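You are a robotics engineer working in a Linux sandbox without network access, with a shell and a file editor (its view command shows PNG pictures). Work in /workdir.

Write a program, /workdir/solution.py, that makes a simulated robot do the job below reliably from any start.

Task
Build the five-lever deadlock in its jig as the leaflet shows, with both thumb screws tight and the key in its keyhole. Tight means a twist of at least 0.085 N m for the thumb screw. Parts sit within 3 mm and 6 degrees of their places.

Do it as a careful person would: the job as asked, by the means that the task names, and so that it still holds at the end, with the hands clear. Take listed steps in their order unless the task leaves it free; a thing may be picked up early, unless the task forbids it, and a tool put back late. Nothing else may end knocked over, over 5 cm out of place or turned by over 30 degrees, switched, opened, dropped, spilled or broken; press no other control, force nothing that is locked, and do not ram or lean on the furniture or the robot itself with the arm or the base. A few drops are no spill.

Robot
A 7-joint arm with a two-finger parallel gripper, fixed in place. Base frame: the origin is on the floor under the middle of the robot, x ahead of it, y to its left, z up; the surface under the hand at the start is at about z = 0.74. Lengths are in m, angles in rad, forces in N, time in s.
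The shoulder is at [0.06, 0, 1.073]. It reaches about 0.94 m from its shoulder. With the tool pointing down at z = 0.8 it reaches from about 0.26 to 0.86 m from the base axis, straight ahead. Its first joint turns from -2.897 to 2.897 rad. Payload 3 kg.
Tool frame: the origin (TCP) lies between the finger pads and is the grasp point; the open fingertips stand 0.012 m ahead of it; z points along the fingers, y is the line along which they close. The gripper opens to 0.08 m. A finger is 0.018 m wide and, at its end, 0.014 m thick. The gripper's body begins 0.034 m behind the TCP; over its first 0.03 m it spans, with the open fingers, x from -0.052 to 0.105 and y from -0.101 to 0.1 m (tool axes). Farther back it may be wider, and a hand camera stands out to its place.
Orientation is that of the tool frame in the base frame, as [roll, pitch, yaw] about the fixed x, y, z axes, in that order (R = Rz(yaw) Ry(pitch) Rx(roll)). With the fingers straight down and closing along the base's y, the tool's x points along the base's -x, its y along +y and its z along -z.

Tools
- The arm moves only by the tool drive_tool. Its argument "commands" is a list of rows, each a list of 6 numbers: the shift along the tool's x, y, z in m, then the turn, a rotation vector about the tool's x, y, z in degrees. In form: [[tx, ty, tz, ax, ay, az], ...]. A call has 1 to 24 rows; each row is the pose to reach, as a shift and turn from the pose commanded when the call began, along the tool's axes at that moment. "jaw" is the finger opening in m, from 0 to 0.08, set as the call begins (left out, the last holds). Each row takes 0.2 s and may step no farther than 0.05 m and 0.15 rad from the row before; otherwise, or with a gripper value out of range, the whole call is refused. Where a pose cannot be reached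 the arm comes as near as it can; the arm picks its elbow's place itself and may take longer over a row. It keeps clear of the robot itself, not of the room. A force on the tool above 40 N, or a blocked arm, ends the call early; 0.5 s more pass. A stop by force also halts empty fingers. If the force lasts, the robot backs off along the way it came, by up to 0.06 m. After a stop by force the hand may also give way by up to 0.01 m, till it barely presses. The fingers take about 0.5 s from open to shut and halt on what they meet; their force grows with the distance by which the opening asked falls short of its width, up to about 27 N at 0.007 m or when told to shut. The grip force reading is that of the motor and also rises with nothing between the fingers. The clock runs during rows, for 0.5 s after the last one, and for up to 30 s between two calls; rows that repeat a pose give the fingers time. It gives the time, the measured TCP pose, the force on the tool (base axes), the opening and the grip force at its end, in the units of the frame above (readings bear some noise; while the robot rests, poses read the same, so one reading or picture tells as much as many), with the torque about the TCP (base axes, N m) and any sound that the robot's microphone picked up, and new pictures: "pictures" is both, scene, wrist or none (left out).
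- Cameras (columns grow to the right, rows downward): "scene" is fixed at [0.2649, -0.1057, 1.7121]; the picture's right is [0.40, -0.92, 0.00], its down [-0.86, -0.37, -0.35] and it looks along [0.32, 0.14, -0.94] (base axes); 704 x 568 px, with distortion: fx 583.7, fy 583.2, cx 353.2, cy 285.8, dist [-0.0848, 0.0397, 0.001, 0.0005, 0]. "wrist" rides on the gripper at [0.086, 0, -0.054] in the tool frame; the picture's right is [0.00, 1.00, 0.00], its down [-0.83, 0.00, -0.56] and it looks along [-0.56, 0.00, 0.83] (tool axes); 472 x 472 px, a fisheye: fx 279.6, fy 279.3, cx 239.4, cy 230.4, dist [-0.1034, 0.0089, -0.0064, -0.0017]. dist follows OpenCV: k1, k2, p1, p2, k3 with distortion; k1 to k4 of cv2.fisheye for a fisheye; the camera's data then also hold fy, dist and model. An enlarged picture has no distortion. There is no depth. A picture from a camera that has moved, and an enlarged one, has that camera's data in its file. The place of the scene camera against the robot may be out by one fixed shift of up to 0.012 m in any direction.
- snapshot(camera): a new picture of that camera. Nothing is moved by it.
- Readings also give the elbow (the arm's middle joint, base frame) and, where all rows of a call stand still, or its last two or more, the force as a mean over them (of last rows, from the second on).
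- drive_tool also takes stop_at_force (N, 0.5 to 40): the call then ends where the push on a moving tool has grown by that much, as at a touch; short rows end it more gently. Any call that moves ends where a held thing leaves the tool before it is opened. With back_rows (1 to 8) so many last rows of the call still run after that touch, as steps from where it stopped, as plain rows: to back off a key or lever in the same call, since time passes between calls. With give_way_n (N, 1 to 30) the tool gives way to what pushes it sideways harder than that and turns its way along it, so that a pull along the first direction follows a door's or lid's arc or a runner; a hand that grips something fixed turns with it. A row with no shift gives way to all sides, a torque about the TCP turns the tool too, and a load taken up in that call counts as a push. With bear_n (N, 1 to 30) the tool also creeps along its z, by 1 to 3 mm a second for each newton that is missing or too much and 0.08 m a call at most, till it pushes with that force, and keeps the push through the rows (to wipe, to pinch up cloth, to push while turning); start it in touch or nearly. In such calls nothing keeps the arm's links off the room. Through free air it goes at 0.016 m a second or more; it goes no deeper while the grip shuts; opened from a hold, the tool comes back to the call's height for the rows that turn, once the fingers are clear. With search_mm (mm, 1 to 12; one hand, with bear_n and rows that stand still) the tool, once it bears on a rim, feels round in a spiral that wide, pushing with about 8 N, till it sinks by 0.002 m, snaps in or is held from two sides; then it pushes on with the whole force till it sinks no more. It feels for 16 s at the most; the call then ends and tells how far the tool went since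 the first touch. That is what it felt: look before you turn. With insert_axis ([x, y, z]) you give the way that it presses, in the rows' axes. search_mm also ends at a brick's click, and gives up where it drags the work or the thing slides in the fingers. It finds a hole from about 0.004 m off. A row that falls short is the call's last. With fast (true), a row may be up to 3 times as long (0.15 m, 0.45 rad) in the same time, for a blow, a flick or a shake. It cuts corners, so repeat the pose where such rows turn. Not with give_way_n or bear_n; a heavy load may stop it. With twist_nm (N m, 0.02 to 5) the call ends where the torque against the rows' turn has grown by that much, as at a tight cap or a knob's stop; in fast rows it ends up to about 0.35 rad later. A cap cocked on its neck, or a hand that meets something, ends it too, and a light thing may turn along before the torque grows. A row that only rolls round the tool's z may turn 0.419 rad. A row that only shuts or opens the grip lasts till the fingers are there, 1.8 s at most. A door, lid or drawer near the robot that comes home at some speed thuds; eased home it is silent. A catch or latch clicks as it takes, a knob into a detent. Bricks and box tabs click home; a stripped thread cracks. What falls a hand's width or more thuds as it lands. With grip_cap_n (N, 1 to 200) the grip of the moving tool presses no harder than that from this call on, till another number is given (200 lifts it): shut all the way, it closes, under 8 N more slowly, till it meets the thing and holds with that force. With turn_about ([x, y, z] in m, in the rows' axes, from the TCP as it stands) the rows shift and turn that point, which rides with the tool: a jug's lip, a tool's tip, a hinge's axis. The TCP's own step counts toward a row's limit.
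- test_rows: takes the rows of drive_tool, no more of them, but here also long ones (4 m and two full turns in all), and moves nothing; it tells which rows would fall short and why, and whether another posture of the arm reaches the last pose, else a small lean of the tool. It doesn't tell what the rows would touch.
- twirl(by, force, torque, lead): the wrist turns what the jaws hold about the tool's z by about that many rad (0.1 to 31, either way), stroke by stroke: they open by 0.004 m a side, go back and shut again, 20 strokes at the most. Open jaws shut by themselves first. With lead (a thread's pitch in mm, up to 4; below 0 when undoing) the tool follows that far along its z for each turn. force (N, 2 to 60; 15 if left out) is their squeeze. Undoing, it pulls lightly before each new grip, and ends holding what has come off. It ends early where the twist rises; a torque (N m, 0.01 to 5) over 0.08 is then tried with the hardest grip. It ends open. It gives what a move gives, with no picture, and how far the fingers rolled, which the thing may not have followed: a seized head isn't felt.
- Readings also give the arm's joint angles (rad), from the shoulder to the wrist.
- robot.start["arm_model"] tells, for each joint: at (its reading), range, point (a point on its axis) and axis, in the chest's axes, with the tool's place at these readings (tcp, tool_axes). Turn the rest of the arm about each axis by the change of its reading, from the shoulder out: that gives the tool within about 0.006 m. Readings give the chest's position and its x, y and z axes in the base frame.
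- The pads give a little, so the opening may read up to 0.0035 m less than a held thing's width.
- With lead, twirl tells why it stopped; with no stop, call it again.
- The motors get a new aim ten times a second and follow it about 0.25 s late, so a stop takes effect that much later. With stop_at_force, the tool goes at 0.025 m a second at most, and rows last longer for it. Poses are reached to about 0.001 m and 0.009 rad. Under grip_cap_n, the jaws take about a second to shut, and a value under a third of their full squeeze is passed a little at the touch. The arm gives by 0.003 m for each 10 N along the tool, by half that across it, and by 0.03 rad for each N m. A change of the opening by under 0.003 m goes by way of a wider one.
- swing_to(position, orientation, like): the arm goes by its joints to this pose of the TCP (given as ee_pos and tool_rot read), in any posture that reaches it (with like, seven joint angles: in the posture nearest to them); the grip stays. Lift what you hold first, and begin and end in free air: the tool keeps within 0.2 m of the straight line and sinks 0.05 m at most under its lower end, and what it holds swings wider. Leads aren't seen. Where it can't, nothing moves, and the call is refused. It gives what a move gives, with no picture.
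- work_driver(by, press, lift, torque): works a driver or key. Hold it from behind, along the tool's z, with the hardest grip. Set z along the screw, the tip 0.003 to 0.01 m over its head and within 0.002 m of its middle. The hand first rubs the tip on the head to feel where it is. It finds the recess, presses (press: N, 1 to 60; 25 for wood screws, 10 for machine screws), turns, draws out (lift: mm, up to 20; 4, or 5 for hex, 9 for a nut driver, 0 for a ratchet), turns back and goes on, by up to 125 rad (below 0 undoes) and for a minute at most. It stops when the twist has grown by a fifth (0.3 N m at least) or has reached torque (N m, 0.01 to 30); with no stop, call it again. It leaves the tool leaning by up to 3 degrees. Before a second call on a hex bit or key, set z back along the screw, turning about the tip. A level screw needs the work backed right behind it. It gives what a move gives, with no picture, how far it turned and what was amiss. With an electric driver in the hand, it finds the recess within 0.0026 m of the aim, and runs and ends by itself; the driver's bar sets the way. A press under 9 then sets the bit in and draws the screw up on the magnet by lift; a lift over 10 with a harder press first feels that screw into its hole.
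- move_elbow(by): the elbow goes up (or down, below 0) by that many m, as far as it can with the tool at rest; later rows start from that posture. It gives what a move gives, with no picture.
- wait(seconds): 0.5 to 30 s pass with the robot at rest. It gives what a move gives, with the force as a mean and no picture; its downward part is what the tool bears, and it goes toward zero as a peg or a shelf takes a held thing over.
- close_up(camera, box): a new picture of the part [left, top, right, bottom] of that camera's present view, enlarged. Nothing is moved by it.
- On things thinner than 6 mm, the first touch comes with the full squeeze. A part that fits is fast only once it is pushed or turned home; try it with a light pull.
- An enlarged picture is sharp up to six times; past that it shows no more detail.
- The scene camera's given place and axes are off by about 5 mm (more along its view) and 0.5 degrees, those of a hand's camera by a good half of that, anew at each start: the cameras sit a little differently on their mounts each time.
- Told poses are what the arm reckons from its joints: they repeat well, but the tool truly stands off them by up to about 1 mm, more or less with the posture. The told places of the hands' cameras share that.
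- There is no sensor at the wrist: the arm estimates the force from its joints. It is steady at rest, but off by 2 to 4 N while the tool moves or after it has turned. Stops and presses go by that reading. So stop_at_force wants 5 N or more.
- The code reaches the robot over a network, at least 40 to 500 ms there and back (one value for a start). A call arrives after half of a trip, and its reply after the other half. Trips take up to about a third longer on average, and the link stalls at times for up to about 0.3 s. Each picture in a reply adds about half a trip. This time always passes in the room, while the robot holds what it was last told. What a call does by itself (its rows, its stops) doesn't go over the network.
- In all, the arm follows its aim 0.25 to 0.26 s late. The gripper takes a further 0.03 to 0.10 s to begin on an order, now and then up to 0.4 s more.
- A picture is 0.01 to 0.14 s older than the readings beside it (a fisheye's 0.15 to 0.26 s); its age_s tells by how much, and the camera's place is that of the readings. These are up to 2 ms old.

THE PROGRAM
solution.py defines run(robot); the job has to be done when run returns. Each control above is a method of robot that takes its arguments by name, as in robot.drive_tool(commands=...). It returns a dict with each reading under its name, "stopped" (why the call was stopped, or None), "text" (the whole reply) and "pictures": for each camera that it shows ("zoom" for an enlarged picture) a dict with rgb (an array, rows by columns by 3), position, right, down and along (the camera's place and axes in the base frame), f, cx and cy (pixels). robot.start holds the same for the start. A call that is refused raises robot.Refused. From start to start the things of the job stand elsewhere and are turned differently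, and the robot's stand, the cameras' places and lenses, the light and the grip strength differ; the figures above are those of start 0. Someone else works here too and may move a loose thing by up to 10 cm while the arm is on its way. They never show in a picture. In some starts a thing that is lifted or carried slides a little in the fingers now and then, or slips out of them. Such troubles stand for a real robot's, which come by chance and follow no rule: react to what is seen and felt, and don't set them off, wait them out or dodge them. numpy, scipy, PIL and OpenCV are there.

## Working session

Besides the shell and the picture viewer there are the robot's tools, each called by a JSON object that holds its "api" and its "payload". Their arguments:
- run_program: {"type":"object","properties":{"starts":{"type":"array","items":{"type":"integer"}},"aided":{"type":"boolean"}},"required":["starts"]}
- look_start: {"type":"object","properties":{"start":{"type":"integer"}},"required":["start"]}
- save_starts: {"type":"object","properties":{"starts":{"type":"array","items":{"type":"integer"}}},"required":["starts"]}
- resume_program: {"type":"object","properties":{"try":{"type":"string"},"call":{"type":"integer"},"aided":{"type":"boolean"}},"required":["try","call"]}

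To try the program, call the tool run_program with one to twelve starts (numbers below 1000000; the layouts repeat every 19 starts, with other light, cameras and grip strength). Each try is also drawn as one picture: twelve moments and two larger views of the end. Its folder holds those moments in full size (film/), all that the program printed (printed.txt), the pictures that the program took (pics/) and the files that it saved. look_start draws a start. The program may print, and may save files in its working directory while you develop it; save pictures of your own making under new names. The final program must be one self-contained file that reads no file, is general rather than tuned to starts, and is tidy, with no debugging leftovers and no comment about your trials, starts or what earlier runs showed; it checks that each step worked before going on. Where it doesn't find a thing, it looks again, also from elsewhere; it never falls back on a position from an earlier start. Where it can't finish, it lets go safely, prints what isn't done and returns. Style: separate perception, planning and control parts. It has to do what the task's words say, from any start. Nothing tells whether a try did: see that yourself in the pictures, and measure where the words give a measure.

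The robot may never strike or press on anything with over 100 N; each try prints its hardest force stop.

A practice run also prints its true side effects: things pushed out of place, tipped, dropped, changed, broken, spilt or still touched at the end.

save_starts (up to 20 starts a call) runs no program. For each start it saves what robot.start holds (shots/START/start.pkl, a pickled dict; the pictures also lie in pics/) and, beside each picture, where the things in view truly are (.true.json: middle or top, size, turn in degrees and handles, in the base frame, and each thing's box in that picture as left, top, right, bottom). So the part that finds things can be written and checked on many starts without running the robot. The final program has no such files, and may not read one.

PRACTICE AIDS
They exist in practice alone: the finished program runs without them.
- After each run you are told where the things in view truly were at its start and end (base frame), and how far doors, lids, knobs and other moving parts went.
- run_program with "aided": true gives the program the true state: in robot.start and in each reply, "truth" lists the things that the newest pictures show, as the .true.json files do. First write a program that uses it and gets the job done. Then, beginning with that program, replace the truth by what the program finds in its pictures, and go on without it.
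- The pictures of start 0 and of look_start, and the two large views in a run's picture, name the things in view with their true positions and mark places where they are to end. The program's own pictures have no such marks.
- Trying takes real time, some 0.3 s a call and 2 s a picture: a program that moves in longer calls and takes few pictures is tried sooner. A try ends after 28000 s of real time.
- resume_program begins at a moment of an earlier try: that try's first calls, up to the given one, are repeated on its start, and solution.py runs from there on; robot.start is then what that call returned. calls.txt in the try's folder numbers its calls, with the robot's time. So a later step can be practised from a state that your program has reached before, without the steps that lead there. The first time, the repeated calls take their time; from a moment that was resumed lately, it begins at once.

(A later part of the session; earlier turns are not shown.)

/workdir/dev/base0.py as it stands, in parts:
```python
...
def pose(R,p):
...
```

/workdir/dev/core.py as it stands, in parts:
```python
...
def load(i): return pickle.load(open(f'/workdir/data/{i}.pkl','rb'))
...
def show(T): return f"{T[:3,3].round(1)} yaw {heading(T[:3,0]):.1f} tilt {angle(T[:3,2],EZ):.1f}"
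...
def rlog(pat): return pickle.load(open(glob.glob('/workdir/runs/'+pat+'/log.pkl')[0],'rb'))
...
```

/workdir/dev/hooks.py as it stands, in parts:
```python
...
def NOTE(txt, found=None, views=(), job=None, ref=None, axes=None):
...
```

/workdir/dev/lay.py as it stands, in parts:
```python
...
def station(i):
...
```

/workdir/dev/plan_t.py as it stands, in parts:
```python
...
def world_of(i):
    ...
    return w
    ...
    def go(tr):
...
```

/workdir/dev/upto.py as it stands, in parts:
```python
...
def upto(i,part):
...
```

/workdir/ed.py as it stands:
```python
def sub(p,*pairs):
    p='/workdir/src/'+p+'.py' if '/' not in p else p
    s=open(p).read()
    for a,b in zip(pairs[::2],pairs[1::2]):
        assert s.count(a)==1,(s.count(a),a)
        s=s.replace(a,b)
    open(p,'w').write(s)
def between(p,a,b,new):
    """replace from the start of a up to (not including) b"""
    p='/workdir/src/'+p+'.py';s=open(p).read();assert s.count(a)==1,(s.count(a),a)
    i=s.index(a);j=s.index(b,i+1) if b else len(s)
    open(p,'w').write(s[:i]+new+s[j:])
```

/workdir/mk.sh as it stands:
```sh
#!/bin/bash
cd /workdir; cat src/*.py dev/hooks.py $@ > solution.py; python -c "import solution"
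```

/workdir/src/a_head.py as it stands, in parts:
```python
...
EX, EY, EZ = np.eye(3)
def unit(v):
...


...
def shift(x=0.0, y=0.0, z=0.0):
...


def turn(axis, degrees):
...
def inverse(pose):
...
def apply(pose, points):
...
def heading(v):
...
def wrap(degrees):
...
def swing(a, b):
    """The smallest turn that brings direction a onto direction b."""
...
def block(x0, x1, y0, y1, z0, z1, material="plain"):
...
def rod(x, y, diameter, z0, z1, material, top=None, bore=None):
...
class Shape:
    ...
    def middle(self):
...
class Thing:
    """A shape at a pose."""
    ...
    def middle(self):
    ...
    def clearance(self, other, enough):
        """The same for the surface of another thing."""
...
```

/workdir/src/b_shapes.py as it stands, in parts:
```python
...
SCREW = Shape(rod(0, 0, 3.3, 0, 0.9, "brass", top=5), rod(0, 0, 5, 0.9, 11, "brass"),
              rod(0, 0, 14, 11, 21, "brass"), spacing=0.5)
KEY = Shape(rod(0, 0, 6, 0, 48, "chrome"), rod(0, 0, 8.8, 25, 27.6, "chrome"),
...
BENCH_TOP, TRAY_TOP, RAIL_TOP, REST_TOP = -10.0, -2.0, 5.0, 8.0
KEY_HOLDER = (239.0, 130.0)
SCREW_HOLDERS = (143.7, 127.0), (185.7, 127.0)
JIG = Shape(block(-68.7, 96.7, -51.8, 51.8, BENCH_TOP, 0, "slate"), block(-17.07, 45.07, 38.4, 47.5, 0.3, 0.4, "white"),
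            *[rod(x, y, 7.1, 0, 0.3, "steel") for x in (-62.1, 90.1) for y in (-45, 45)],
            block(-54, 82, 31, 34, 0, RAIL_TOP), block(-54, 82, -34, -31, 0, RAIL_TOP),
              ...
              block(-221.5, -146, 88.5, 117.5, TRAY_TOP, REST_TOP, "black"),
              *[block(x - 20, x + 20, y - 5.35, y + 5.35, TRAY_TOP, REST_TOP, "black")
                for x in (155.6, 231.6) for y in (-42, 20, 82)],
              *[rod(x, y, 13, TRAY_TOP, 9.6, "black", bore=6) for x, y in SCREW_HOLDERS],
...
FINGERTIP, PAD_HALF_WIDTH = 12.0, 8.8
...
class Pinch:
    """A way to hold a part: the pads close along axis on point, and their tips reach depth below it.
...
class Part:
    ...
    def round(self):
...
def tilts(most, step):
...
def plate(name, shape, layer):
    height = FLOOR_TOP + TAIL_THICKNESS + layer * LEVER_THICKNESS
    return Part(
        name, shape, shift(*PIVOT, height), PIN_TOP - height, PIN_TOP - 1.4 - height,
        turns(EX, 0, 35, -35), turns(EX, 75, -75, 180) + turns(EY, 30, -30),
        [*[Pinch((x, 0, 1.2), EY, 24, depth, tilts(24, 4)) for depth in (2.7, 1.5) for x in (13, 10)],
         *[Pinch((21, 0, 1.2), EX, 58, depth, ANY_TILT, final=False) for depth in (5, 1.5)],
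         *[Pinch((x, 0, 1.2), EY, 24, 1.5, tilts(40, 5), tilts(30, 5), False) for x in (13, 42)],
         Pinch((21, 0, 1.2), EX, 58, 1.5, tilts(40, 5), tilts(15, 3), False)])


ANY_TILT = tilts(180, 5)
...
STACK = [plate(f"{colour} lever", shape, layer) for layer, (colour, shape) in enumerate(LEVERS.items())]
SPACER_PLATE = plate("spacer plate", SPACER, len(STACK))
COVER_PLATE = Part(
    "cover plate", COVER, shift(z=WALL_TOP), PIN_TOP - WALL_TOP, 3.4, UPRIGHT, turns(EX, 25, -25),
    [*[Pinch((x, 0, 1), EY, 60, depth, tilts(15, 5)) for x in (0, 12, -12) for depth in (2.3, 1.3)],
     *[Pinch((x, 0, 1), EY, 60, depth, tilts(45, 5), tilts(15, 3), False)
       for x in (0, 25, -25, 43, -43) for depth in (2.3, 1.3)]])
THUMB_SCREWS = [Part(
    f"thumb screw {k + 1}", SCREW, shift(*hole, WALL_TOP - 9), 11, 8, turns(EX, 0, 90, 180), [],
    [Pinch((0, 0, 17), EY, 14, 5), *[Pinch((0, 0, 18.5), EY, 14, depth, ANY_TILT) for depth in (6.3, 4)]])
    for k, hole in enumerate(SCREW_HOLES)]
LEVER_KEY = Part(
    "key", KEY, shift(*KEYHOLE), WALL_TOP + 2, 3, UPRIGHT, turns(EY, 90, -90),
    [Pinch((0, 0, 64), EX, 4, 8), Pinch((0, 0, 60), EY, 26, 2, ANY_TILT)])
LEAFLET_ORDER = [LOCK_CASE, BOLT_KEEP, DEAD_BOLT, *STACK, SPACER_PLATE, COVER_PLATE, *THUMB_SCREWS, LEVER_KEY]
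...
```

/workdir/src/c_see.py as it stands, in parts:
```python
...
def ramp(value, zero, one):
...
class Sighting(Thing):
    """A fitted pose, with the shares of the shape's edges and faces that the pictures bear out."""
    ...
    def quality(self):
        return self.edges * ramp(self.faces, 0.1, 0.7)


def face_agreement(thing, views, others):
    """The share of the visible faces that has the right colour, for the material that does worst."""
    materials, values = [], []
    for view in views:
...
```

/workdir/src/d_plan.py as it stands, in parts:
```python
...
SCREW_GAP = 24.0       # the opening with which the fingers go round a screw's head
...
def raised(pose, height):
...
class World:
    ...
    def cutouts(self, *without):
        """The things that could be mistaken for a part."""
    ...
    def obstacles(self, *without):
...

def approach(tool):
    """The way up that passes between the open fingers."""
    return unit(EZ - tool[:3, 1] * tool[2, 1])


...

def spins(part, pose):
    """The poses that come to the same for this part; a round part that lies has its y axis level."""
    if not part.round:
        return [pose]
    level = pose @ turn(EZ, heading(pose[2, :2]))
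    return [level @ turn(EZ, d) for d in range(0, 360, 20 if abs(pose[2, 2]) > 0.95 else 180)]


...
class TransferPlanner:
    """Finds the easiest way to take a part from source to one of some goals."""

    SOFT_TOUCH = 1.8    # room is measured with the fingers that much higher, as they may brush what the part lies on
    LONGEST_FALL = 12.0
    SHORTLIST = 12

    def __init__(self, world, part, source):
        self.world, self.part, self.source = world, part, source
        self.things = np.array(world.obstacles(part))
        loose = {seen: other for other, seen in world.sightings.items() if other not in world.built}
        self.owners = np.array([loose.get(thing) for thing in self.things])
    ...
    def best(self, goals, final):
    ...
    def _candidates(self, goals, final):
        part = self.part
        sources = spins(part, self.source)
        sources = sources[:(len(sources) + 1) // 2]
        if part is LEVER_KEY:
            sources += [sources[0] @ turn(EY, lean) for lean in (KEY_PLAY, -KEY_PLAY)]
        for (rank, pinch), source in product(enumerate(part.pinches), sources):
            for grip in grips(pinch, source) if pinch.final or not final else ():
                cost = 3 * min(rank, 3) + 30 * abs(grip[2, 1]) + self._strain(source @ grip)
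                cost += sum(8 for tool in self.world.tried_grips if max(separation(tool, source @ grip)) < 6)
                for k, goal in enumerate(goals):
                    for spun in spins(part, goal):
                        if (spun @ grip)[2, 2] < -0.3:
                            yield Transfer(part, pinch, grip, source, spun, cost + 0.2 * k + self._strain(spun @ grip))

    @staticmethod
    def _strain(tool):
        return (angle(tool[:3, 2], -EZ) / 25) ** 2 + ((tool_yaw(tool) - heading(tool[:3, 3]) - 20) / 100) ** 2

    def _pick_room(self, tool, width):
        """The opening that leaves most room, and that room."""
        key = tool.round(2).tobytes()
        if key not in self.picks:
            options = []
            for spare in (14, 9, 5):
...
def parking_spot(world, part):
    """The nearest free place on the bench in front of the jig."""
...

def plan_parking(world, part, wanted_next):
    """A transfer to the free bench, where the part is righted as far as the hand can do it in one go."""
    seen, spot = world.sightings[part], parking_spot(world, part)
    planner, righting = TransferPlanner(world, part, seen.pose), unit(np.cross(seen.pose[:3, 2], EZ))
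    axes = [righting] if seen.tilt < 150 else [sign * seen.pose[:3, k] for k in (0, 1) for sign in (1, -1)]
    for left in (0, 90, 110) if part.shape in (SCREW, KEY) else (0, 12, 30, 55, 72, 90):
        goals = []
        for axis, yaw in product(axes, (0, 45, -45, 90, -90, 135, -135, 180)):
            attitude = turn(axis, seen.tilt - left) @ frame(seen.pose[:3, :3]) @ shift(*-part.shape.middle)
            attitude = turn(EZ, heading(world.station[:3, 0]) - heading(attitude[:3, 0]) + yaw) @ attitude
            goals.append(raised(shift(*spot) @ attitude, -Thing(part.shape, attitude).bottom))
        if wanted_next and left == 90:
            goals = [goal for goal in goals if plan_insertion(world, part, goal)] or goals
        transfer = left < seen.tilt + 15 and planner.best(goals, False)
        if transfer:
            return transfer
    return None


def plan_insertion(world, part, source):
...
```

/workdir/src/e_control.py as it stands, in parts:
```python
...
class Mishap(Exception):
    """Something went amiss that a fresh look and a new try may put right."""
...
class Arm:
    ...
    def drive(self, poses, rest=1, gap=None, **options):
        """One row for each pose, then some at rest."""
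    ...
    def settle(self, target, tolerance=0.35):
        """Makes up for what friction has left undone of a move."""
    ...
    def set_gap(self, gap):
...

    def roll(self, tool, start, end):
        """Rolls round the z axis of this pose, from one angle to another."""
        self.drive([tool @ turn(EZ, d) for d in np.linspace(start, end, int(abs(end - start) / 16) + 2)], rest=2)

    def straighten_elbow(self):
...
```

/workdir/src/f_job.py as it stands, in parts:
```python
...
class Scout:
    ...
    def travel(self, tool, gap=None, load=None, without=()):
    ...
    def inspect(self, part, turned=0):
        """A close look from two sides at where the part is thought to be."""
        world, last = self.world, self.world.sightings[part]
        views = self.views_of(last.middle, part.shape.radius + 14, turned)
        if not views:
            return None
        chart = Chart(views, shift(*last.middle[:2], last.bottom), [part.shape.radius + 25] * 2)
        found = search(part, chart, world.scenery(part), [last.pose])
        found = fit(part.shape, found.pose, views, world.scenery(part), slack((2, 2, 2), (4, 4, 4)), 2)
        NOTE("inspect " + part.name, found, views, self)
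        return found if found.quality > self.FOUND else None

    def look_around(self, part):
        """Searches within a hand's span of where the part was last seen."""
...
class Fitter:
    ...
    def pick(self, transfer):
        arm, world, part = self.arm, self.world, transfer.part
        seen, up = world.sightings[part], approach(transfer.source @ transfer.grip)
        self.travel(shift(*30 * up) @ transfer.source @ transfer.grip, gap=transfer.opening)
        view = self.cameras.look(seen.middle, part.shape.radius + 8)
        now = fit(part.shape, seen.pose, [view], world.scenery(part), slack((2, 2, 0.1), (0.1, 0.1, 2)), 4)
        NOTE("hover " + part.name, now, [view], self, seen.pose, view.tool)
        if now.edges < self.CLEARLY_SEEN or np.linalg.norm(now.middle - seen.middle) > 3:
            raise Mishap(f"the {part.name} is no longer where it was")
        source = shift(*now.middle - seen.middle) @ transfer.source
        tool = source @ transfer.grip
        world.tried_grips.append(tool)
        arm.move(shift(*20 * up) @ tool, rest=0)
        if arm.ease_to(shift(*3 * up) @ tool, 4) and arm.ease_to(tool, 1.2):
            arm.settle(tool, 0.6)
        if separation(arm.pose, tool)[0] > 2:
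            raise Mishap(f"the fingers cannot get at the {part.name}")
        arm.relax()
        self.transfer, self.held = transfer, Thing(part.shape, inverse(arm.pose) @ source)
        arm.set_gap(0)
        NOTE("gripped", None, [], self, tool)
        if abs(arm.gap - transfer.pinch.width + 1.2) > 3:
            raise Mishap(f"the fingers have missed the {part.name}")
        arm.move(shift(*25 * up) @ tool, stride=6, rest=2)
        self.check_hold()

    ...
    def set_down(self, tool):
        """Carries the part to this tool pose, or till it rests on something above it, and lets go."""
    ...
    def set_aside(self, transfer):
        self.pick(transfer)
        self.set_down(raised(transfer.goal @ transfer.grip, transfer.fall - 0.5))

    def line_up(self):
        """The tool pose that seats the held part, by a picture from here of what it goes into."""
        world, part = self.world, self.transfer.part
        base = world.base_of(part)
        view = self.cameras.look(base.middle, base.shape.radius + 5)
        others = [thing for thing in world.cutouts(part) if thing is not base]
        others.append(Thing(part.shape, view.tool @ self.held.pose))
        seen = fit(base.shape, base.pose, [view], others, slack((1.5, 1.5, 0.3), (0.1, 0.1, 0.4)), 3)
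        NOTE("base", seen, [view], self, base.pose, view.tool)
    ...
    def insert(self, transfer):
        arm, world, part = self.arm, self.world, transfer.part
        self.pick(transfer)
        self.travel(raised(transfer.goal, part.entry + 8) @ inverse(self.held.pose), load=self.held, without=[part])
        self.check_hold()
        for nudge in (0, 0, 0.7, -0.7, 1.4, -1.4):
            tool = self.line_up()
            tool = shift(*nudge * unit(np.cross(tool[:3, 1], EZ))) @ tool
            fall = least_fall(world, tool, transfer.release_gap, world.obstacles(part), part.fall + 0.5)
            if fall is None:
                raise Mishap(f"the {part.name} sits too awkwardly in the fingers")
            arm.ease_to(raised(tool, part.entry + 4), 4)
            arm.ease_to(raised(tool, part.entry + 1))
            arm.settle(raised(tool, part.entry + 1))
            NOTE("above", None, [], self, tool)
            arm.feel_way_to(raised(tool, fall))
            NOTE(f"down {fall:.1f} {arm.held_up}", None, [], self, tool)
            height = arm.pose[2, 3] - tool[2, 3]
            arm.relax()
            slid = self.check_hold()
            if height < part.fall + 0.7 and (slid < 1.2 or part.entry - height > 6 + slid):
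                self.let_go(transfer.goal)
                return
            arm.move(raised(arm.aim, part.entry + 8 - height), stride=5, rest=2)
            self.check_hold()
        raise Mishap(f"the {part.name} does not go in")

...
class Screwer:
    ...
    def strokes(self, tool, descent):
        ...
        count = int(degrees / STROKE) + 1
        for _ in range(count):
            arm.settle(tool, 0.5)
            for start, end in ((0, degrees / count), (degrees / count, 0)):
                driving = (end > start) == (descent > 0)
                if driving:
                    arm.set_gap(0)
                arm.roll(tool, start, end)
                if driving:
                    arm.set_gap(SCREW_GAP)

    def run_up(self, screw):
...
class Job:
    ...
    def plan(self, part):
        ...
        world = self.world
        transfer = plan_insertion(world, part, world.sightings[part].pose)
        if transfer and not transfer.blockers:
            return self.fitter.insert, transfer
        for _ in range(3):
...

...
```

```bash
cd /workdir && sed -n '185,211p' runs/019_start0/notes.txt | cut -c1-150; cat dev/core.py | sed -n 1,60p; cat mont.py
```

```text
185 c639 in hand thumb screw 1 e0.78 f0.84 d[-0.6 -0.1 -0.8][0. 0.4 -0.]
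186 c647 inspect thumb screw 1 e0.68 f0.91 [-41. 21.6 15.8] y-63.6 t1.4
187 c703 inspect thumb screw 1 e0.70 f0.92 [-41. 21.1 13.] y-0.1 t1.3
188 c714 twirl h0.98 2.40 False err[-0.9 0.4 0.1][1.3 0.1 178.9] F[-2.3 0.4 -3.7] gap 21.9
189 c730 inspect thumb screw 1 e0.68 f0.91 [-40.8 22.2 10.7] y-1.1 t0.8
190 c788 inspect thumb screw 1 e0.70 f0.91 [-41.1 21.2 13.2] y88.4 t1.3
191 c803 twirl h1.21 2.40 False err[-0.5 0.5 -0.6][1. 0.3 179.1] F[-1.5 -0.4 -4.2] gap 21.9
192 c820 inspect thumb screw 1 e0.69 f0.91 [-40.9 22. 10.9] y-1.5 t1.6
193 c868 inspect thumb screw 1 e0.69 f0.89 [-40.8 20.7 13.3] y90.1 t1.1
194 c880 twirl h1.32 2.17 True err[0.1 0.6 -0.7][0.1 0.4 -74.9] F[0.6 -1. 0.6] gap 21.6
195 c896 inspect thumb screw 1 e0.66 f0.92 [-40.8 22.2 10.7] y86.7 t1.0
196 c896 seat thumb screw 1 e0.66 f0.92 d[-0.1 0.6 -1.3][-0.7 0.8 87.4]
197 c900 inspect thumb screw 2 e0.72 f0.93 [49.7 -100.7 -11.2] y-59.8 t1.5
198 c900 PLAN thumb screw 2 to [41. -22. 12.] p0 cost5 o14 f1.0 t2/0 y18/29
199 c902 hover thumb screw 2 e0.69 f1.00 d[-0.7 0.1 -0.][0. 0. -0.4]
200 c913 gripped err[-0.2 -0.4 0.3][-0. -0. -0.] F[1.2 -0.7 1.6] gap 13.0
201 c915 in hand thumb screw 2 e0.88 f0.98 d[0.8 0.4 -1.3][0. 0.1 0.]
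202 c917 in hand thumb screw 2 e0.84 f0.99 d[0.1 -0.4 2.1][1.2 0.2 -0.]
203 c918 base e0.65 f0.87 d[0.1 -0.8 0.3][-0. 0. 0.5]
204 c921 above err[-0.2 -0.2 12.][0.1 0. 0.] F[0.4 0.8 1.8] gap 13.0
205 c926 down 0.4 True err[0.2 0.5 4.7][0.3 -0. 0.] F[0.9 -0.3 6.8] gap 13.0
206 c928 in hand thumb screw 2 e0.83 f0.97 d[-0. -0. -0.1][0.1 1.3 -0.]
207 c934 inspect thumb screw 2 e0.72 f0.91 [40.8 -21.9 15.7] y-62.4 t1.4
208 c1001 inspect thumb screw 2 e0.71 f0.92 [41.2 -21.8 13.] y-2.2 t1.0
209 c1012 twirl h0.96 2.32 True err[0.8 0.5 -1.6][0.1 0.3 -88.8] F[0.6 -1.5 -1.6] gap 22.1
210 c1032 inspect thumb screw 2 e0.68 f0.92 [41.4 -22.1 11.1] y-2.2 t1.3
211 c1032 seat thumb screw 2 e0.68 f0.92 d[0.6 0.2 -0.9][-1.3 0.4 -1.5]
import os;os.environ['OMP_NUM_THREADS']=os.environ['OPENBLAS_NUM_THREADS']='1'
import glob,pickle,sys,time
for _f in sorted(glob.glob('/workdir/src/*.py')): exec(compile(open(_f).read(),_f,'exec'))
sys.path.insert(0,'/workdir')
from mont import mont
np.set_printoptions(precision=2,suppress=True,linewidth=200)
def overlay(v,things,k=1.0,txt='',others=(),gam=.75):
    im=cv2.resize((255*(np.clip(v.rgb[...,::-1],0,255)/255.)**gam).astype('u1'),None,fx=k,fy=k,interpolation=cv2.INTER_CUBIC if k>1 else cv2.INTER_AREA)
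    for t in things:
        e=t.shape.edges_seen_from(apply(inverse(t.pose),v.eye),500)
        if not len(e): continue
        ok=v.shows(apply(t.pose,e.lifted),others)
        for p,o in zip(v.project(apply(t.pose,e.point)),ok):
            if abs(p).max()<5e3: cv2.circle(im,tuple(np.round(((p+.5)*k-.5)*16).astype(int).tolist()),11,(0,255,0) if o else (0,0,255),-1,cv2.LINE_AA,4)
    cv2.putText(im,txt,(3,14),0,.5,(0,255,255),1);return im
def load(i): return pickle.load(open(f'/workdir/data/{i}.pkl','rb'))
def mm(T): T=T.copy();T[:3,3]*=1e3;return T
def show(T): return f"{T[:3,3].round(1)} yaw {heading(T[:3,0]):.1f} tilt {angle(T[:3,2],EZ):.1f}"
SH={'lock case':CASE,'bolt keep':KEEP,'dead bolt':BOLT,'cover plate':COVER,'thumb screw':SCREW,'spacer plate':SPACER,'lever key':KEY,**{c+' lever':s for c,s in LEVERS.items()}}
def views_of(i,D=None):
    D=D or load(i);J,dX=pickle.load(open('/workdir/dev/cal.pkl','rb'))[i];out={};bc=bench_colour(D['log'][2]['pic']['rgb'])
    for e in D['log']:
        if e['cam']=='wrist':
            T=camera_pose(e['pic'])@inverse(mm(D['X']))
            out.setdefault(e['name'],[]).append(View(e['pic'],camera_pose(e['pic'])@dX,bc,T,hand=[Thing(fingers(round(e['gap']*1e3)),T),Thing(PALM,T)]))
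    return D,J,out
def undist(p):
    K=np.array([[p['f'],0,p['cx']],[0,p['fy'],p['cy']],[0,0,1]]);K2=K.copy();K2[1,1]=p['f'];q=dict(p);q['rgb']=cv2.undistort(p['rgb'],K,np.array(p['dist']),None,K2);return q
from types import SimpleNamespace as NS
exec((lambda s:s[s.index('def describe'):s.index('Job.plan = _p')])(open('/workdir/dev/hooks.py').read()))
PN={p.name:p for p in LEAFLET_ORDER}
def wload(pat):
    J,L,S,B,n,st=pickle.load(open(sorted(glob.glob('/workdir/runs/'+pat))[-1],'rb'))
    w=World(Arm(NS(start=st)).kinematics);w.station=J;w.leaflet=Thing(LEAFLET,L);w.sightings={PN[k]:Sighting(PN[k].shape,p) for k,p in S.items()};w.built=[PN[k] for k in B]
    return w,PN[n]
def rlog(pat): return pickle.load(open(glob.glob('/workdir/runs/'+pat+'/log.pkl')[0],'rb'))
def why(w,part,goals=None,final=True,n=8):
    P=TransferPlanner(w,part,w.sightings[part].pose);names=['bench','neigh','leaf','jig','trays','leaf2']+[p.name for p in w.sightings if p is not part]
    f=lambda r:'IK' if r[0]==-np.inf else {names[k]:round(float(r[k]),1) for k in np.flatnonzero(r<1.5)}
    for t in sorted(P._candidates(goals or [w.seat(part)],final),key=lambda t:t.cost)[:n]:
        o,r=P._pick_room(t.source@t.grip,t.pinch.width);ok=P._assess(t,part.fall if final else 12);t.fall=(part.fall if final else 12) if t.fall is None else t.fall
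        print('  ',ok,describe(t,w),f(r),f(w.room(raised(t.goal@t.grip,t.fall),t.release_gap,P.things)))
def sload(pat):
    S=pickle.load(open(sorted(glob.glob('/workdir/runs/'+pat))[-1],'rb'));w=World(Arm(NS(start=S['start'])).kinematics);w.station=S['J']
    w.leaflet=Thing(LEAFLET,S['L']);w.sightings={PN[k]:Sighting(PN[k].shape,p) for k,p in S['S'].items()};w.built=[PN[k] for k in S['B']]
    return w,S
@lru_cache(2)
def _rl(run): return rlog(run)[1],sload(run+'/s00*.pkl')[1],{int(l.split()[0]):int(l.split()[1][1:]) for l in open(glob.glob('/workdir/runs/'+run+'/notes.txt')[0])}
def nviews(run,note,count=1):
    "the last views taken before that note"
    L,S,N=_rl(run);out=[];gap=80
    for n,kw,r in L[:N[note]]:
        if isinstance(r,str): continue
        gap=r.get('finger_gap',gap/1e3)*1e3
        if 'ee_pos' in r: T=frame(Rotation.from_euler('xyz',r['tool_rot']).as_matrix(),1000*np.array(r['ee_pos']))
        if n=='close_up' and kw['camera']=='wrist': out.append((r['pictures']['zoom'],gap,T))
    V=[]
    for p,g,T in out[-count:]:
        V.append(View(p,T@S['cam'][0],S['cam'][2],T,(Thing(fingers(round(g)),T),Thing(PALM,T))))
    return V
import sys,cv2,numpy as np
def mont(out,files,cols=3,size=None,labels=True):
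    ims=[]
    for f in files:
        im=cv2.imread(f) if isinstance(f,str) else f.copy()
        if size: im=cv2.resize(im,(size,int(size*im.shape[0]/im.shape[1])),interpolation=cv2.INTER_AREA if size<im.shape[1] else cv2.INTER_CUBIC)
        if isinstance(f,str) and labels: cv2.putText(im,f.split('/')[-1][:-4],(3,12),0,0.4,(0,255,255),1)
        ims.append(im)
    h=max(i.shape[0] for i in ims); w=max(i.shape[1] for i in ims)
    ims=[cv2.copyMakeBorder(i,0,h-i.shape[0],0,w-i.shape[1],0) for i in ims]
    while len(ims)%cols: ims.append(ims[0]*0)
    cv2.imwrite(out,np.vstack([np.hstack(ims[i:i+cols]) for i in range(0,len(ims),cols)]))
if __name__=='__main__':
    mont(sys.argv[1],sys.argv[4:],int(sys.argv[2]),int(sys.argv[3]) or None)
```

```bash
cd /workdir && python mont.py pics/a.png 3 440 runs/019_start0/n195_[01].jpg runs/019_start0/n197_0.jpg runs/019_start4/n052_[01].jpg runs/019_start4/n054_0.jpg
```

```text
(no output)
```

View /workdir/pics/a.png

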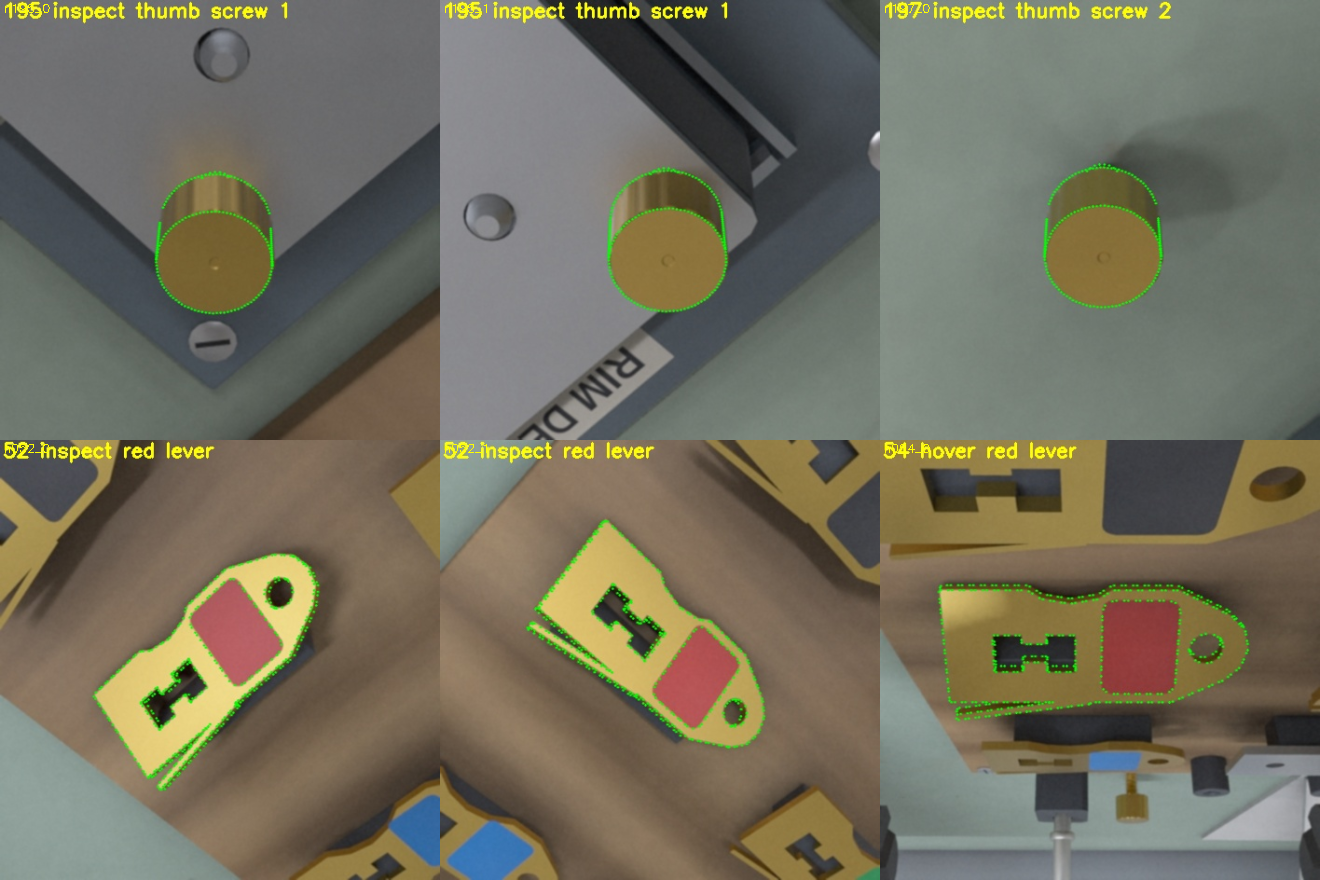

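```bash
cd /workdir/dev && cat > t.py <<'X'
from plan_t import *
for i in range(19):
    w=world_of(i);c=w.sightings[COVER_PLATE];L=inverse(w.station)@c.pose;s=w.kinematics.points[1]
    r=c.middle-s
    print(i,s.round(),f"st {heading(w.station[:3,0]):.0f} {w.station[:2,3].round()} cover {L[:3,3].round()} y{heading(L[:3,0]):.0f} t{c.tilt:.0f} reach {np.linalg.norm(r[:2]):.0f} dir {wrap(heading(r)-heading(c.pose[:3,0])):.0f}")
print(rlog('016_start22')[0]['chest position'],pickle.load(open('../shots/3/start.pkl','rb'))['chest position'], w.kinematics.low,w.kinematics.high)
X
python t.py
```

```text
0 [  60.    0. 1073.] st -90 [605.  82.] cover [-175.   92.    8.] y5 t0 reach 688 dir 107
1 [  60.   -0. 1073.] st -45 [335. 592.] cover [-184.  103.    8.] y-0 t0 reach 825 dir 120
2 [  60.    0. 1073.] st -45 [407. 592.] cover [-180.   91.    8.] y9 t0 reach 834 dir 106
3 [  60.    0. 1073.] st -90 [605. -19.] cover [-184.  102.    8.] y0 t0 reach 668 dir 104
4 [  60.    0. 1073.] st -45 [335. 593.] cover [-184.  101.    7.] y0 t0 reach 823 dir 120
5 [  60.   -0. 1073.] st -90 [606. 133.] cover [-175.  101.    8.] y-1 t0 reach 716 dir 116
6 [  60.   -0. 1073.] st -90 [557. 183.] cover [-180.   93.    8.] y-0 t0 reach 692 dir 122
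7 [  60.   -0. 1073.] st -90 [606. -19.] cover [-185.  102.    8.] y0 t0 reach 670 dir 104
8 [  60.    0. 1073.] st -45 [372. 627.] cover [-178.   94.    8.] y-1 t1 reach 858 dir 119
9 [  60.   -0. 1073.] st -45 [440. 488.] cover [-184.   92.    9.] y6 t0 reach 751 dir 104
10 [  60.    0. 1073.] st -90 [605.  33.] cover [-184.  102.    9.] y0 t0 reach 683 dir 108
11 [  60.    0. 1073.] st -45 [441. 559.] cover [-184.  102.    9.] y0 t0 reach 827 dir 112
12 [  60.   -0. 1073.] st -135 [ 486. -372.] cover [-184.  102.    9.] y-0 t0 reach 703 dir 108
13 [  60.    0. 1073.] st -90 [607. 133.] cover [-184.  102.    8.] y-0 t0 reach 722 dir 116
14 [  60.   -0. 1073.] st -45 [511. 488.] cover [-184.  102.    8.] y0 t0 reach 794 dir 105
15 [  60.   -0. 1073.] st -45 [442. 488.] cover [-193.  102.    8.] y0 t0 reach 766 dir 110
16 [  60.    0. 1073.] st -45 [407. 523.] cover [-184.  102.    8.] y-0 t0 reach 780 dir 113
17 [  60.    0. 1073.] st -45 [475. 521.] cover [-184.  103.    8.] y0 t0 reach 807 dir 109
18 [  60.    0. 1073.] st -90 [606. -19.] cover [-181.   93.    8.] y2 t0 reach 658 dir 102
[-0.0001, -0.0001, 1.0728] [0.0001, 0.0001, 1.073] [-2.71 -1.58 -2.71  0.6  -2.71 -0.43 -3.5 ] [2.71 1.58 2.71 2.89 2.71 2.97 1.93]
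```

```bash
cd /workdir && python - <<'X'
from ed import *
sub('b_shapes', 'rod(0, 0, 14, 11, 21, "brass")', 'rod(0, 0, 14, 11, 20, "brass")',
'[Pinch((0, 0, 17), EY, 14, 5), *[Pinch((0, 0, 18.5), EY, 14, depth, ANY_TILT) for depth in (6.3, 4)]])',
'[Pinch((0, 0, 17), EY, 14, 5), *[Pinch((0, 0, 18), EY, 14, depth, ANY_TILT) for depth in (6.3, 5, 4)]])',
'WALL_TOP - 9), 11, 8,', 'WALL_TOP - 9), 11, 8.5,',
'for depth in (5, 1.5)],', 'for depth in (7, 5, 3, 1.5)],',
'''tilts(45, 5), tilts(15, 3), False)
       for x in (0, 25, -25, 43, -43) for depth in (2.3, 1.3)]])''', '''tilts(45, 5), tilts(8, 2), False)
       for x in (0, 20, -20, 40, -40) for depth in (4.5, 3, 1.3)]])''',
'''SCREW_HOLDERS = (143.7, 127.0), (185.7, 127.0)
''', '''SCREW_HOLDERS = (143.7, 127.0), (185.7, 127.0)
LEVER_RESTS = list(product((155.6, 231.6), (-42, 20, 82)))
''',
'''              *[block(x - 20, x + 20, y - 5.35, y + 5.35, TRAY_TOP, REST_TOP, "black")
                for x in (155.6, 231.6) for y in (-42, 20, 82)],''',
'''              *[block(x - 20, x + 20, y - 5.35, y + 5.35, TRAY_TOP, REST_TOP, "black") for x, y in LEVER_RESTS],''')
sub('d_plan', '''def spins(part, pose):''', '''def bite(pinch, grip):
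    """How far behind the fingertips the part is held, on the side where that is less."""
    return FINGERTIP - apply(inverse(grip), pinch.point)[2] - abs(grip[:3, 2] @ pinch.axis) * pinch.width / 2


def spins(part, pose):''',
'''                cost = 3 * min(rank, 3) + 30 * abs(grip[2, 1]) + self._strain(source @ grip)
''', '''                if bite(pinch, grip) < (0 if pinch.final else 1):
                    continue
                cost = (3 * min(rank, 3) if pinch.final else self._weakness(pinch, grip)) + self._strain(source @ grip)
''',
'''    @staticmethod
    def _strain(tool):''', '''    def _weakness(self, pinch, grip):
        off_centre = np.linalg.norm((pinch.point - self.part.shape.middle)[:2])
        return 6 + 30 * abs(grip[2, 1]) + 0.15 * off_centre + 6 * max(3.5 - bite(pinch, grip), 0)

    @staticmethod
    def _strain(tool):''',
'SOFT_TOUCH = 1.8 ', 'SOFT_TOUCH = 2.2 ',
'''def plan_parking(world, part, wanted_next):
    """A transfer to the free bench, where the part is righted as far as the hand can do it in one go."""
    seen, spot = world.sightings[part], parking_spot(world, part)
    planner, righting = TransferPlanner(world, part, seen.pose), unit(np.cross(seen.pose[:3, 2], EZ))
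''', '''def free_rests(world, part):
    """Poses in which a plate lies on the rests of the tray, where the fingers get a good hold of it; nearest first."""
    if part is COVER_PLATE:
        places = [(x, y + 31, yaw) for x, y in LEVER_RESTS if y < 50 for yaw in (90, -90)]
    else:
        places = [(x, y, yaw) for x, y in LEVER_RESTS for yaw in (0, 180) if part in (*STACK, SPACER_PLATE)]
    resting = [Thing(part.shape, world.station @ shift(x, y, REST_TOP) @ turn(EZ, yaw) @ shift(-part.shape.middle[0]))
               for x, y, yaw in places]
    resting = [thing for thing in resting if all(other.clearance(thing, 4) >= 4 for other in world.cutouts(part))]
    return sorted(resting, key=lambda thing: np.linalg.norm(thing.middle - world.sightings[part].middle))


def plan_parking(world, part, wanted_next):
    """A transfer to a rest or to the free bench; the part is righted as far as the hand can do it in one go."""
    seen = world.sightings[part]
    planner = TransferPlanner(world, part, seen.pose)
    for resting in free_rests(world, part):
        if wanted_next or np.linalg.norm(resting.middle - seen.middle) > 90:
            transfer = planner.best([resting.pose], False)
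            if is_free(transfer) and transfer.fall < 3 and is_free(plan_insertion(world, part, resting.pose)):
                return transfer
    spot, righting = parking_spot(world, part), unit(np.cross(seen.pose[:3, 2], EZ))
''',
'''def approach(tool):''', '''def is_free(transfer):
    return transfer is not None and not transfer.blockers


def approach(tool):''')
sub('f_job', '''        self.pick(transfer)
        self.set_down(raised(transfer.goal @ transfer.grip, transfer.fall - 0.5))
''', '''        self.pick(transfer)
        tool = transfer.goal @ inverse(self.held.pose)
        self.set_down(raised(tool, self.least_fall(tool, transfer.fall + 3) - 0.5))

    def least_fall(self, tool, longest):
        part = self.transfer.part
        fall = least_fall(self.world, tool, self.transfer.release_gap, self.world.obstacles(part), longest)
        if fall is None:
            raise Mishap(f"the {part.name} sits too awkwardly in the fingers")
        return fall
''',
'''            fall = least_fall(world, tool, transfer.release_gap, world.obstacles(part), part.fall + 0.5)
            if fall is None:
                raise Mishap(f"the {part.name} sits too awkwardly in the fingers")
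''', '''            fall = min(self.least_fall(tool, part.fall + 1.5), part.fall + 0.3)
''',
'''        arm, world, part = self.arm, self.world, transfer.part
        self.pick(transfer)
        self.travel(raised(transfer.goal''', '''        arm, part = self.arm, transfer.part
        self.pick(transfer)
        self.travel(raised(transfer.goal''',
'''        NOTE("inspect " + part.name, found, views, self)
''', '''        NOTE("inspect " + part.name, found, views, self)
        if found.tilt < 2.5 and part is not LEVER_KEY:
            found = found.levelled()
''',
'''        if transfer and not transfer.blockers:
            return self.fitter.insert''', '''        if is_free(transfer):
            return self.fitter.insert''',
'''        for _ in range(count):
            arm.settle(tool, 0.5)
            for start, end in ((0, degrees / count), (degrees / count, 0)):
                driving = (end > start) == (descent > 0)
                if driving:
                    arm.set_gap(0)
                arm.roll(tool, start, end)
                if driving:
                    arm.set_gap(SCREW_GAP)
''', '''        forth, back = (0, SCREW_GAP) if descent > 0 else (SCREW_GAP, 0)
        for _ in range(count):
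            arm.settle(tool, 0.7)
            arm.roll(tool, 0, degrees / count, forth)
            arm.roll(tool, degrees / count, 0, back)
        arm.set_gap(SCREW_GAP)
''')
sub('e_control', '''    def roll(self, tool, start, end):
        """Rolls round the z axis of this pose, from one angle to another."""
        self.drive([tool @ turn(EZ, d) for d in np.linspace(start, end, int(abs(end - start) / 16) + 2)], rest=2)
''', '''    def roll(self, tool, start, end, gap):
        """Sets the gap, then rolls round the z axis of this pose from one angle to another."""
        angles = np.linspace(start, end, int(abs(end - start) / 21) + 2)
        self.drive([self.aim] * 3 + [tool @ turn(EZ, d) for d in angles], gap=gap)
''')
sub('c_see', '''        return self.edges * ramp(self.faces, 0.1, 0.7)
''', '''        return self.edges * ramp(self.faces, 0.1, 0.7)

    def levelled(self):
        pose = shift(*self.middle) @ swing(self.pose[:3, 2], EZ) @ shift(*-self.middle) @ self.pose
        return Sighting(self.shape, pose, self.edges, self.faces)
''')
X
./mk.sh; cd dev; (python plan_t.py 0 2 4 6 8 10 12 14 18 > p0.txt 2>&1 &  python plan_t.py 1 3 5 7 9 11 13 15 17 > p1.txt 2>&1; wait); cat p0.txt p1.txt
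```

```text
0 | PARK thu2 p0 c0 o14 f0.0 t1/0 | 24s
2 | PARK deat p8 c20 o14 f0.0 t31/30 | PARK cove p10 c31 o5 f1.4 t16/16 | 49s
4 | PARK redr p5 c13 o5 f0.0 t23/15 | 18s
6 | PARK grer p0 c4 o14 f2.9 t0/0 | PARK redr p5 c9 o9 f0.0 t23/15 | PARK whir p5 c13 o14 f0.0 t20/25 | 31s
8 | PARK thu1 p1 c9 o14 f0.7 t10/10 | PARK deat p8 c16 o14 f0.0 t23/20 | FAIL spacer plate | PARK cove p15 c26 o9 f0.0 t30/30 | thu1 p3 c23 o14 f8.1 t45/45 | 64s
10 | PARK thu1 p0 c0 o14 f0.0 t1/0 | PARK thu2 p0 c0 o14 f0.0 t1/0 | 39s
12 | 22s
14 | PARK deat p0 c1 o14 f0.0 t6/5 | FAIL key | 13s
18 | PARK deat p0 c1 o14 f0.0 t2/0 | 12s
1 | PARK blar p5 c12 o9 f0.0 t23/15 | PARK spae p5 c10 o14 f0.0 t16/10 | 29s
3 | 10s
5 | PARK whir p5 c14 o14 f0.0 t21/20 | PARK grer p5 c11 o14 f0.0 t23/10 | 23s
Traceback (most recent call last):
  File "/workdir/dev/plan_t.py", line 33, in <module>
    out.append('PARK '+d(tr));go(tr)
                              ~~^^^^
  File "/workdir/dev/plan_t.py", line 19, in go
    plan_route(w,tr.source@tr.grip,tr.goal@tr.grip,tr.pinch.width,Thing(tr.part.shape,inverse(tr.grip)),[tr.part])
    ~~~~~~~~~~^^^^^^^^^^^^^^^^^^^^^^^^^^^^^^^^^^^^^^^^^^^^^^^^^^^^^^^^^^^^^^^^^^^^^^^^^^^^^^^^^^^^^^^^^^^^^^^^^^^^
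  File "/workdir/src/d_plan.py", line 176, in plan_route
    raise Trouble("there is no free way for the hand")
core.Trouble: there is no free way for the hand
```

```bash
cd /workdir/dev; cat upto.py; cat > t.py <<'X'
from upto import *
def st(w,p): print(p.name, show(inverse(w.station)@w.sightings[p].pose), np.linalg.norm((w.sightings[p].middle-w.kinematics.points[1])[:2]).round())
w=upto(8,SPACER_PLATE);st(w,SPACER_PLATE);why(w,SPACER_PLATE,n=3);why(w,SPACER_PLATE,[free_rests(w,SPACER_PLATE)[0].pose],False,14)
w=world_of(14);st(w,LEVER_KEY);w=upto(14,LEVER_KEY);why(w,LEVER_KEY,n=3)
w=world_of(7)
for p in LEAFLET_ORDER: st(w,p)
w=world_of(16)
for p in THUMB_SCREWS: st(w,p)
X
python t.py
```

```text
from plan_t import *
def upto(i,part):
    w=world_of(i)
    for p in LEAFLET_ORDER[:LEAFLET_ORDER.index(part)]: w.sightings[p]=Sighting(p.shape,w.seat(p));w.built.append(p)
    return w
if __name__=='__main__':
    w=upto(2,COVER_PLATE);print(show(w.station),show(inverse(w.station)@w.sightings[COVER_PLATE].pose),show(w.sightings[COVER_PLATE].pose),show(inverse(w.station)@w.leaflet.pose))
    why(w,COVER_PLATE,n=3)
    P=TransferPlanner(w,COVER_PLATE,w.sightings[COVER_PLATE].pose);names=['bench','neigh','leaf','jig','trays','leaf2']+[p.name for p in w.sightings if p is not COVER_PLATE];R=[]
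    for t in P._candidates([w.station@shift(0,-150,-10)],False):
        o,r=P._pick_room(t.source@t.grip,t.pinch.width)
        if r[0]>-99:R.append((r.min(),names[r.argmin()],describe(t,w)))
    for r in sorted(R)[-6:]: print(r)
    w=upto(8,THUMB_SCREWS[0]);s=THUMB_SCREWS[0];w.sightings[s]=Sighting(SCREW,w.station@shift(0,-150,-3)@turn(EX,90));why(w,s,n=6)
spacer plate [129.1 103.6  -1.8] yaw -1.9 tilt 0.9 771.0
   False spacer plate to [-26.   6.  18.] p0 cost1 o5 f0.0 t1/0 y88/90  {'trays': -3.6} {'lock case': -1.2}
   False spacer plate to [-26.   6.  18.] p0 cost1 o5 f0.0 t4/4 y88/90  {'trays': -3.6, 'key': 0.2} {'lock case': -1.2}
   False spacer plate to [-26.   6.  18.] p0 cost1 o5 f0.0 t4/4 y88/90  {'trays': -3.6, 'key': 0.1} {'lock case': -1.2}
   False spacer plate to [135.  82.   8.] p0 cost1 o5 f0.0 t1/0 y88/90  {'trays': -3.6} {}
   False spacer plate to [135.  82.   8.] p0 cost1 o5 f0.0 t4/4 y88/90  {'trays': -3.6, 'key': 0.2} {}
   False spacer plate to [135.  82.   8.] p0 cost1 o5 f0.0 t4/4 y88/90  {'trays': -3.6, 'key': 0.1} {}
   False spacer plate to [135.  82.   8.] p0 cost1 o5 f0.0 t8/8 y88/90  {'trays': -3.6, 'key': -0.1} {}
   False spacer plate to [135.  82.   8.] p0 cost1 o5 f0.0 t8/8 y88/90  {'trays': -3.6, 'key': 1.0} {}
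   False spacer plate to [135.  82.   8.] p0 cost1 o5 f0.0 t12/12 y88/90  {'trays': -3.6, 'key': 0.0} {}
   False spacer plate to [135.  82.   8.] p0 cost1 o5 f0.0 t12/12 y88/90  {'trays': -4.3} {}
   False spacer plate to [135.  82.   8.] p0 cost2 o5 f0.0 t16/16 y88/90  {'trays': -3.7, 'key': 1.0} {}
   False spacer plate to [135.  82.   8.] p0 cost2 o9 f0.0 t16/16 y88/90  {'trays': -4.3} {}
   False spacer plate to [135.  82.   8.] p0 cost2 o5 f0.0 t20/20 y88/90  {'trays': -3.7, 'key': 0.2} {}
   False spacer plate to [135.  82.   8.] p0 cost2 o9 f0.0 t20/20 y88/90  {'trays': -3.8} {}
   False spacer plate to [135.  82.   8.] p0 cost3 o5 f0.0 t1/0 y-92/-90  {'trays': -3.6} {}
   False spacer plate to [135.  82.   8.] p0 cost3 o5 f0.0 t4/4 y-92/-90  {'trays': -3.6} {}
   False spacer plate to [135.  82.   8.] p0 cost3 o5 f0.0 t4/4 y-92/-90  {'trays': -3.6} {}
key [239.1 130.3  -2. ] yaw 0.0 tilt 0.2 823.0
   False key to [ -0. -17.  -0.] p0 cost0 o14 f0.0 t0/0 y0/-0  IK {}
   False key to [ -0. -17.  -0.] p0 cost0 o14 f0.0 t3/0 y0/-0  IK {}
   False key to [ -0. -17.  -0.] p0 cost0 o14 f0.0 t4/0 y0/-0  IK {}
lock case [-223.  -123.1   -5. ] yaw 69.0 tilt 5.1 470.0
bolt keep [ 38.1 122.9 -10.1] yaw -96.7 tilt 0.0 672.0
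dead bolt [ -92.2 -108.9   -4.6] yaw -43.1 tilt 6.6 443.0
red lever [209.6  20.8   7.9] yaw -0.1 tilt 0.7 621.0
white lever [133.9 -41.3   8.3] yaw 0.0 tilt 0.7 535.0
blue lever [209.4  82.8   8.4] yaw 0.0 tilt 0.4 678.0
black lever [210.  -41.2   8.1] yaw -0.0 tilt 0.7 565.0
green lever [125.1   8.8   4. ] yaw 6.7 tilt 31.6 582.0
spacer plate [118.7  64.   -1.6] yaw 0.6 tilt 0.8 630.0
cover plate [-184.7  101.7    8.4] yaw 0.0 tilt 0.2 670.0
thumb screw 1 [-24.8 -20.5  -0.9] yaw 76.9 tilt 0.3 526.0
thumb screw 2 [-23.4 -95.1 -10.3] yaw 37.9 tilt 0.5 451.0
key [238.6 130.9  -2.6] yaw -0.0 tilt 0.2 724.0
thumb screw 1 [-99.7 -27.1  18.5] yaw 32.9 tilt 179.6 629.0
thumb screw 2 [29.8 14.1  0.1] yaw 24.4 tilt 1.2 636.0
```

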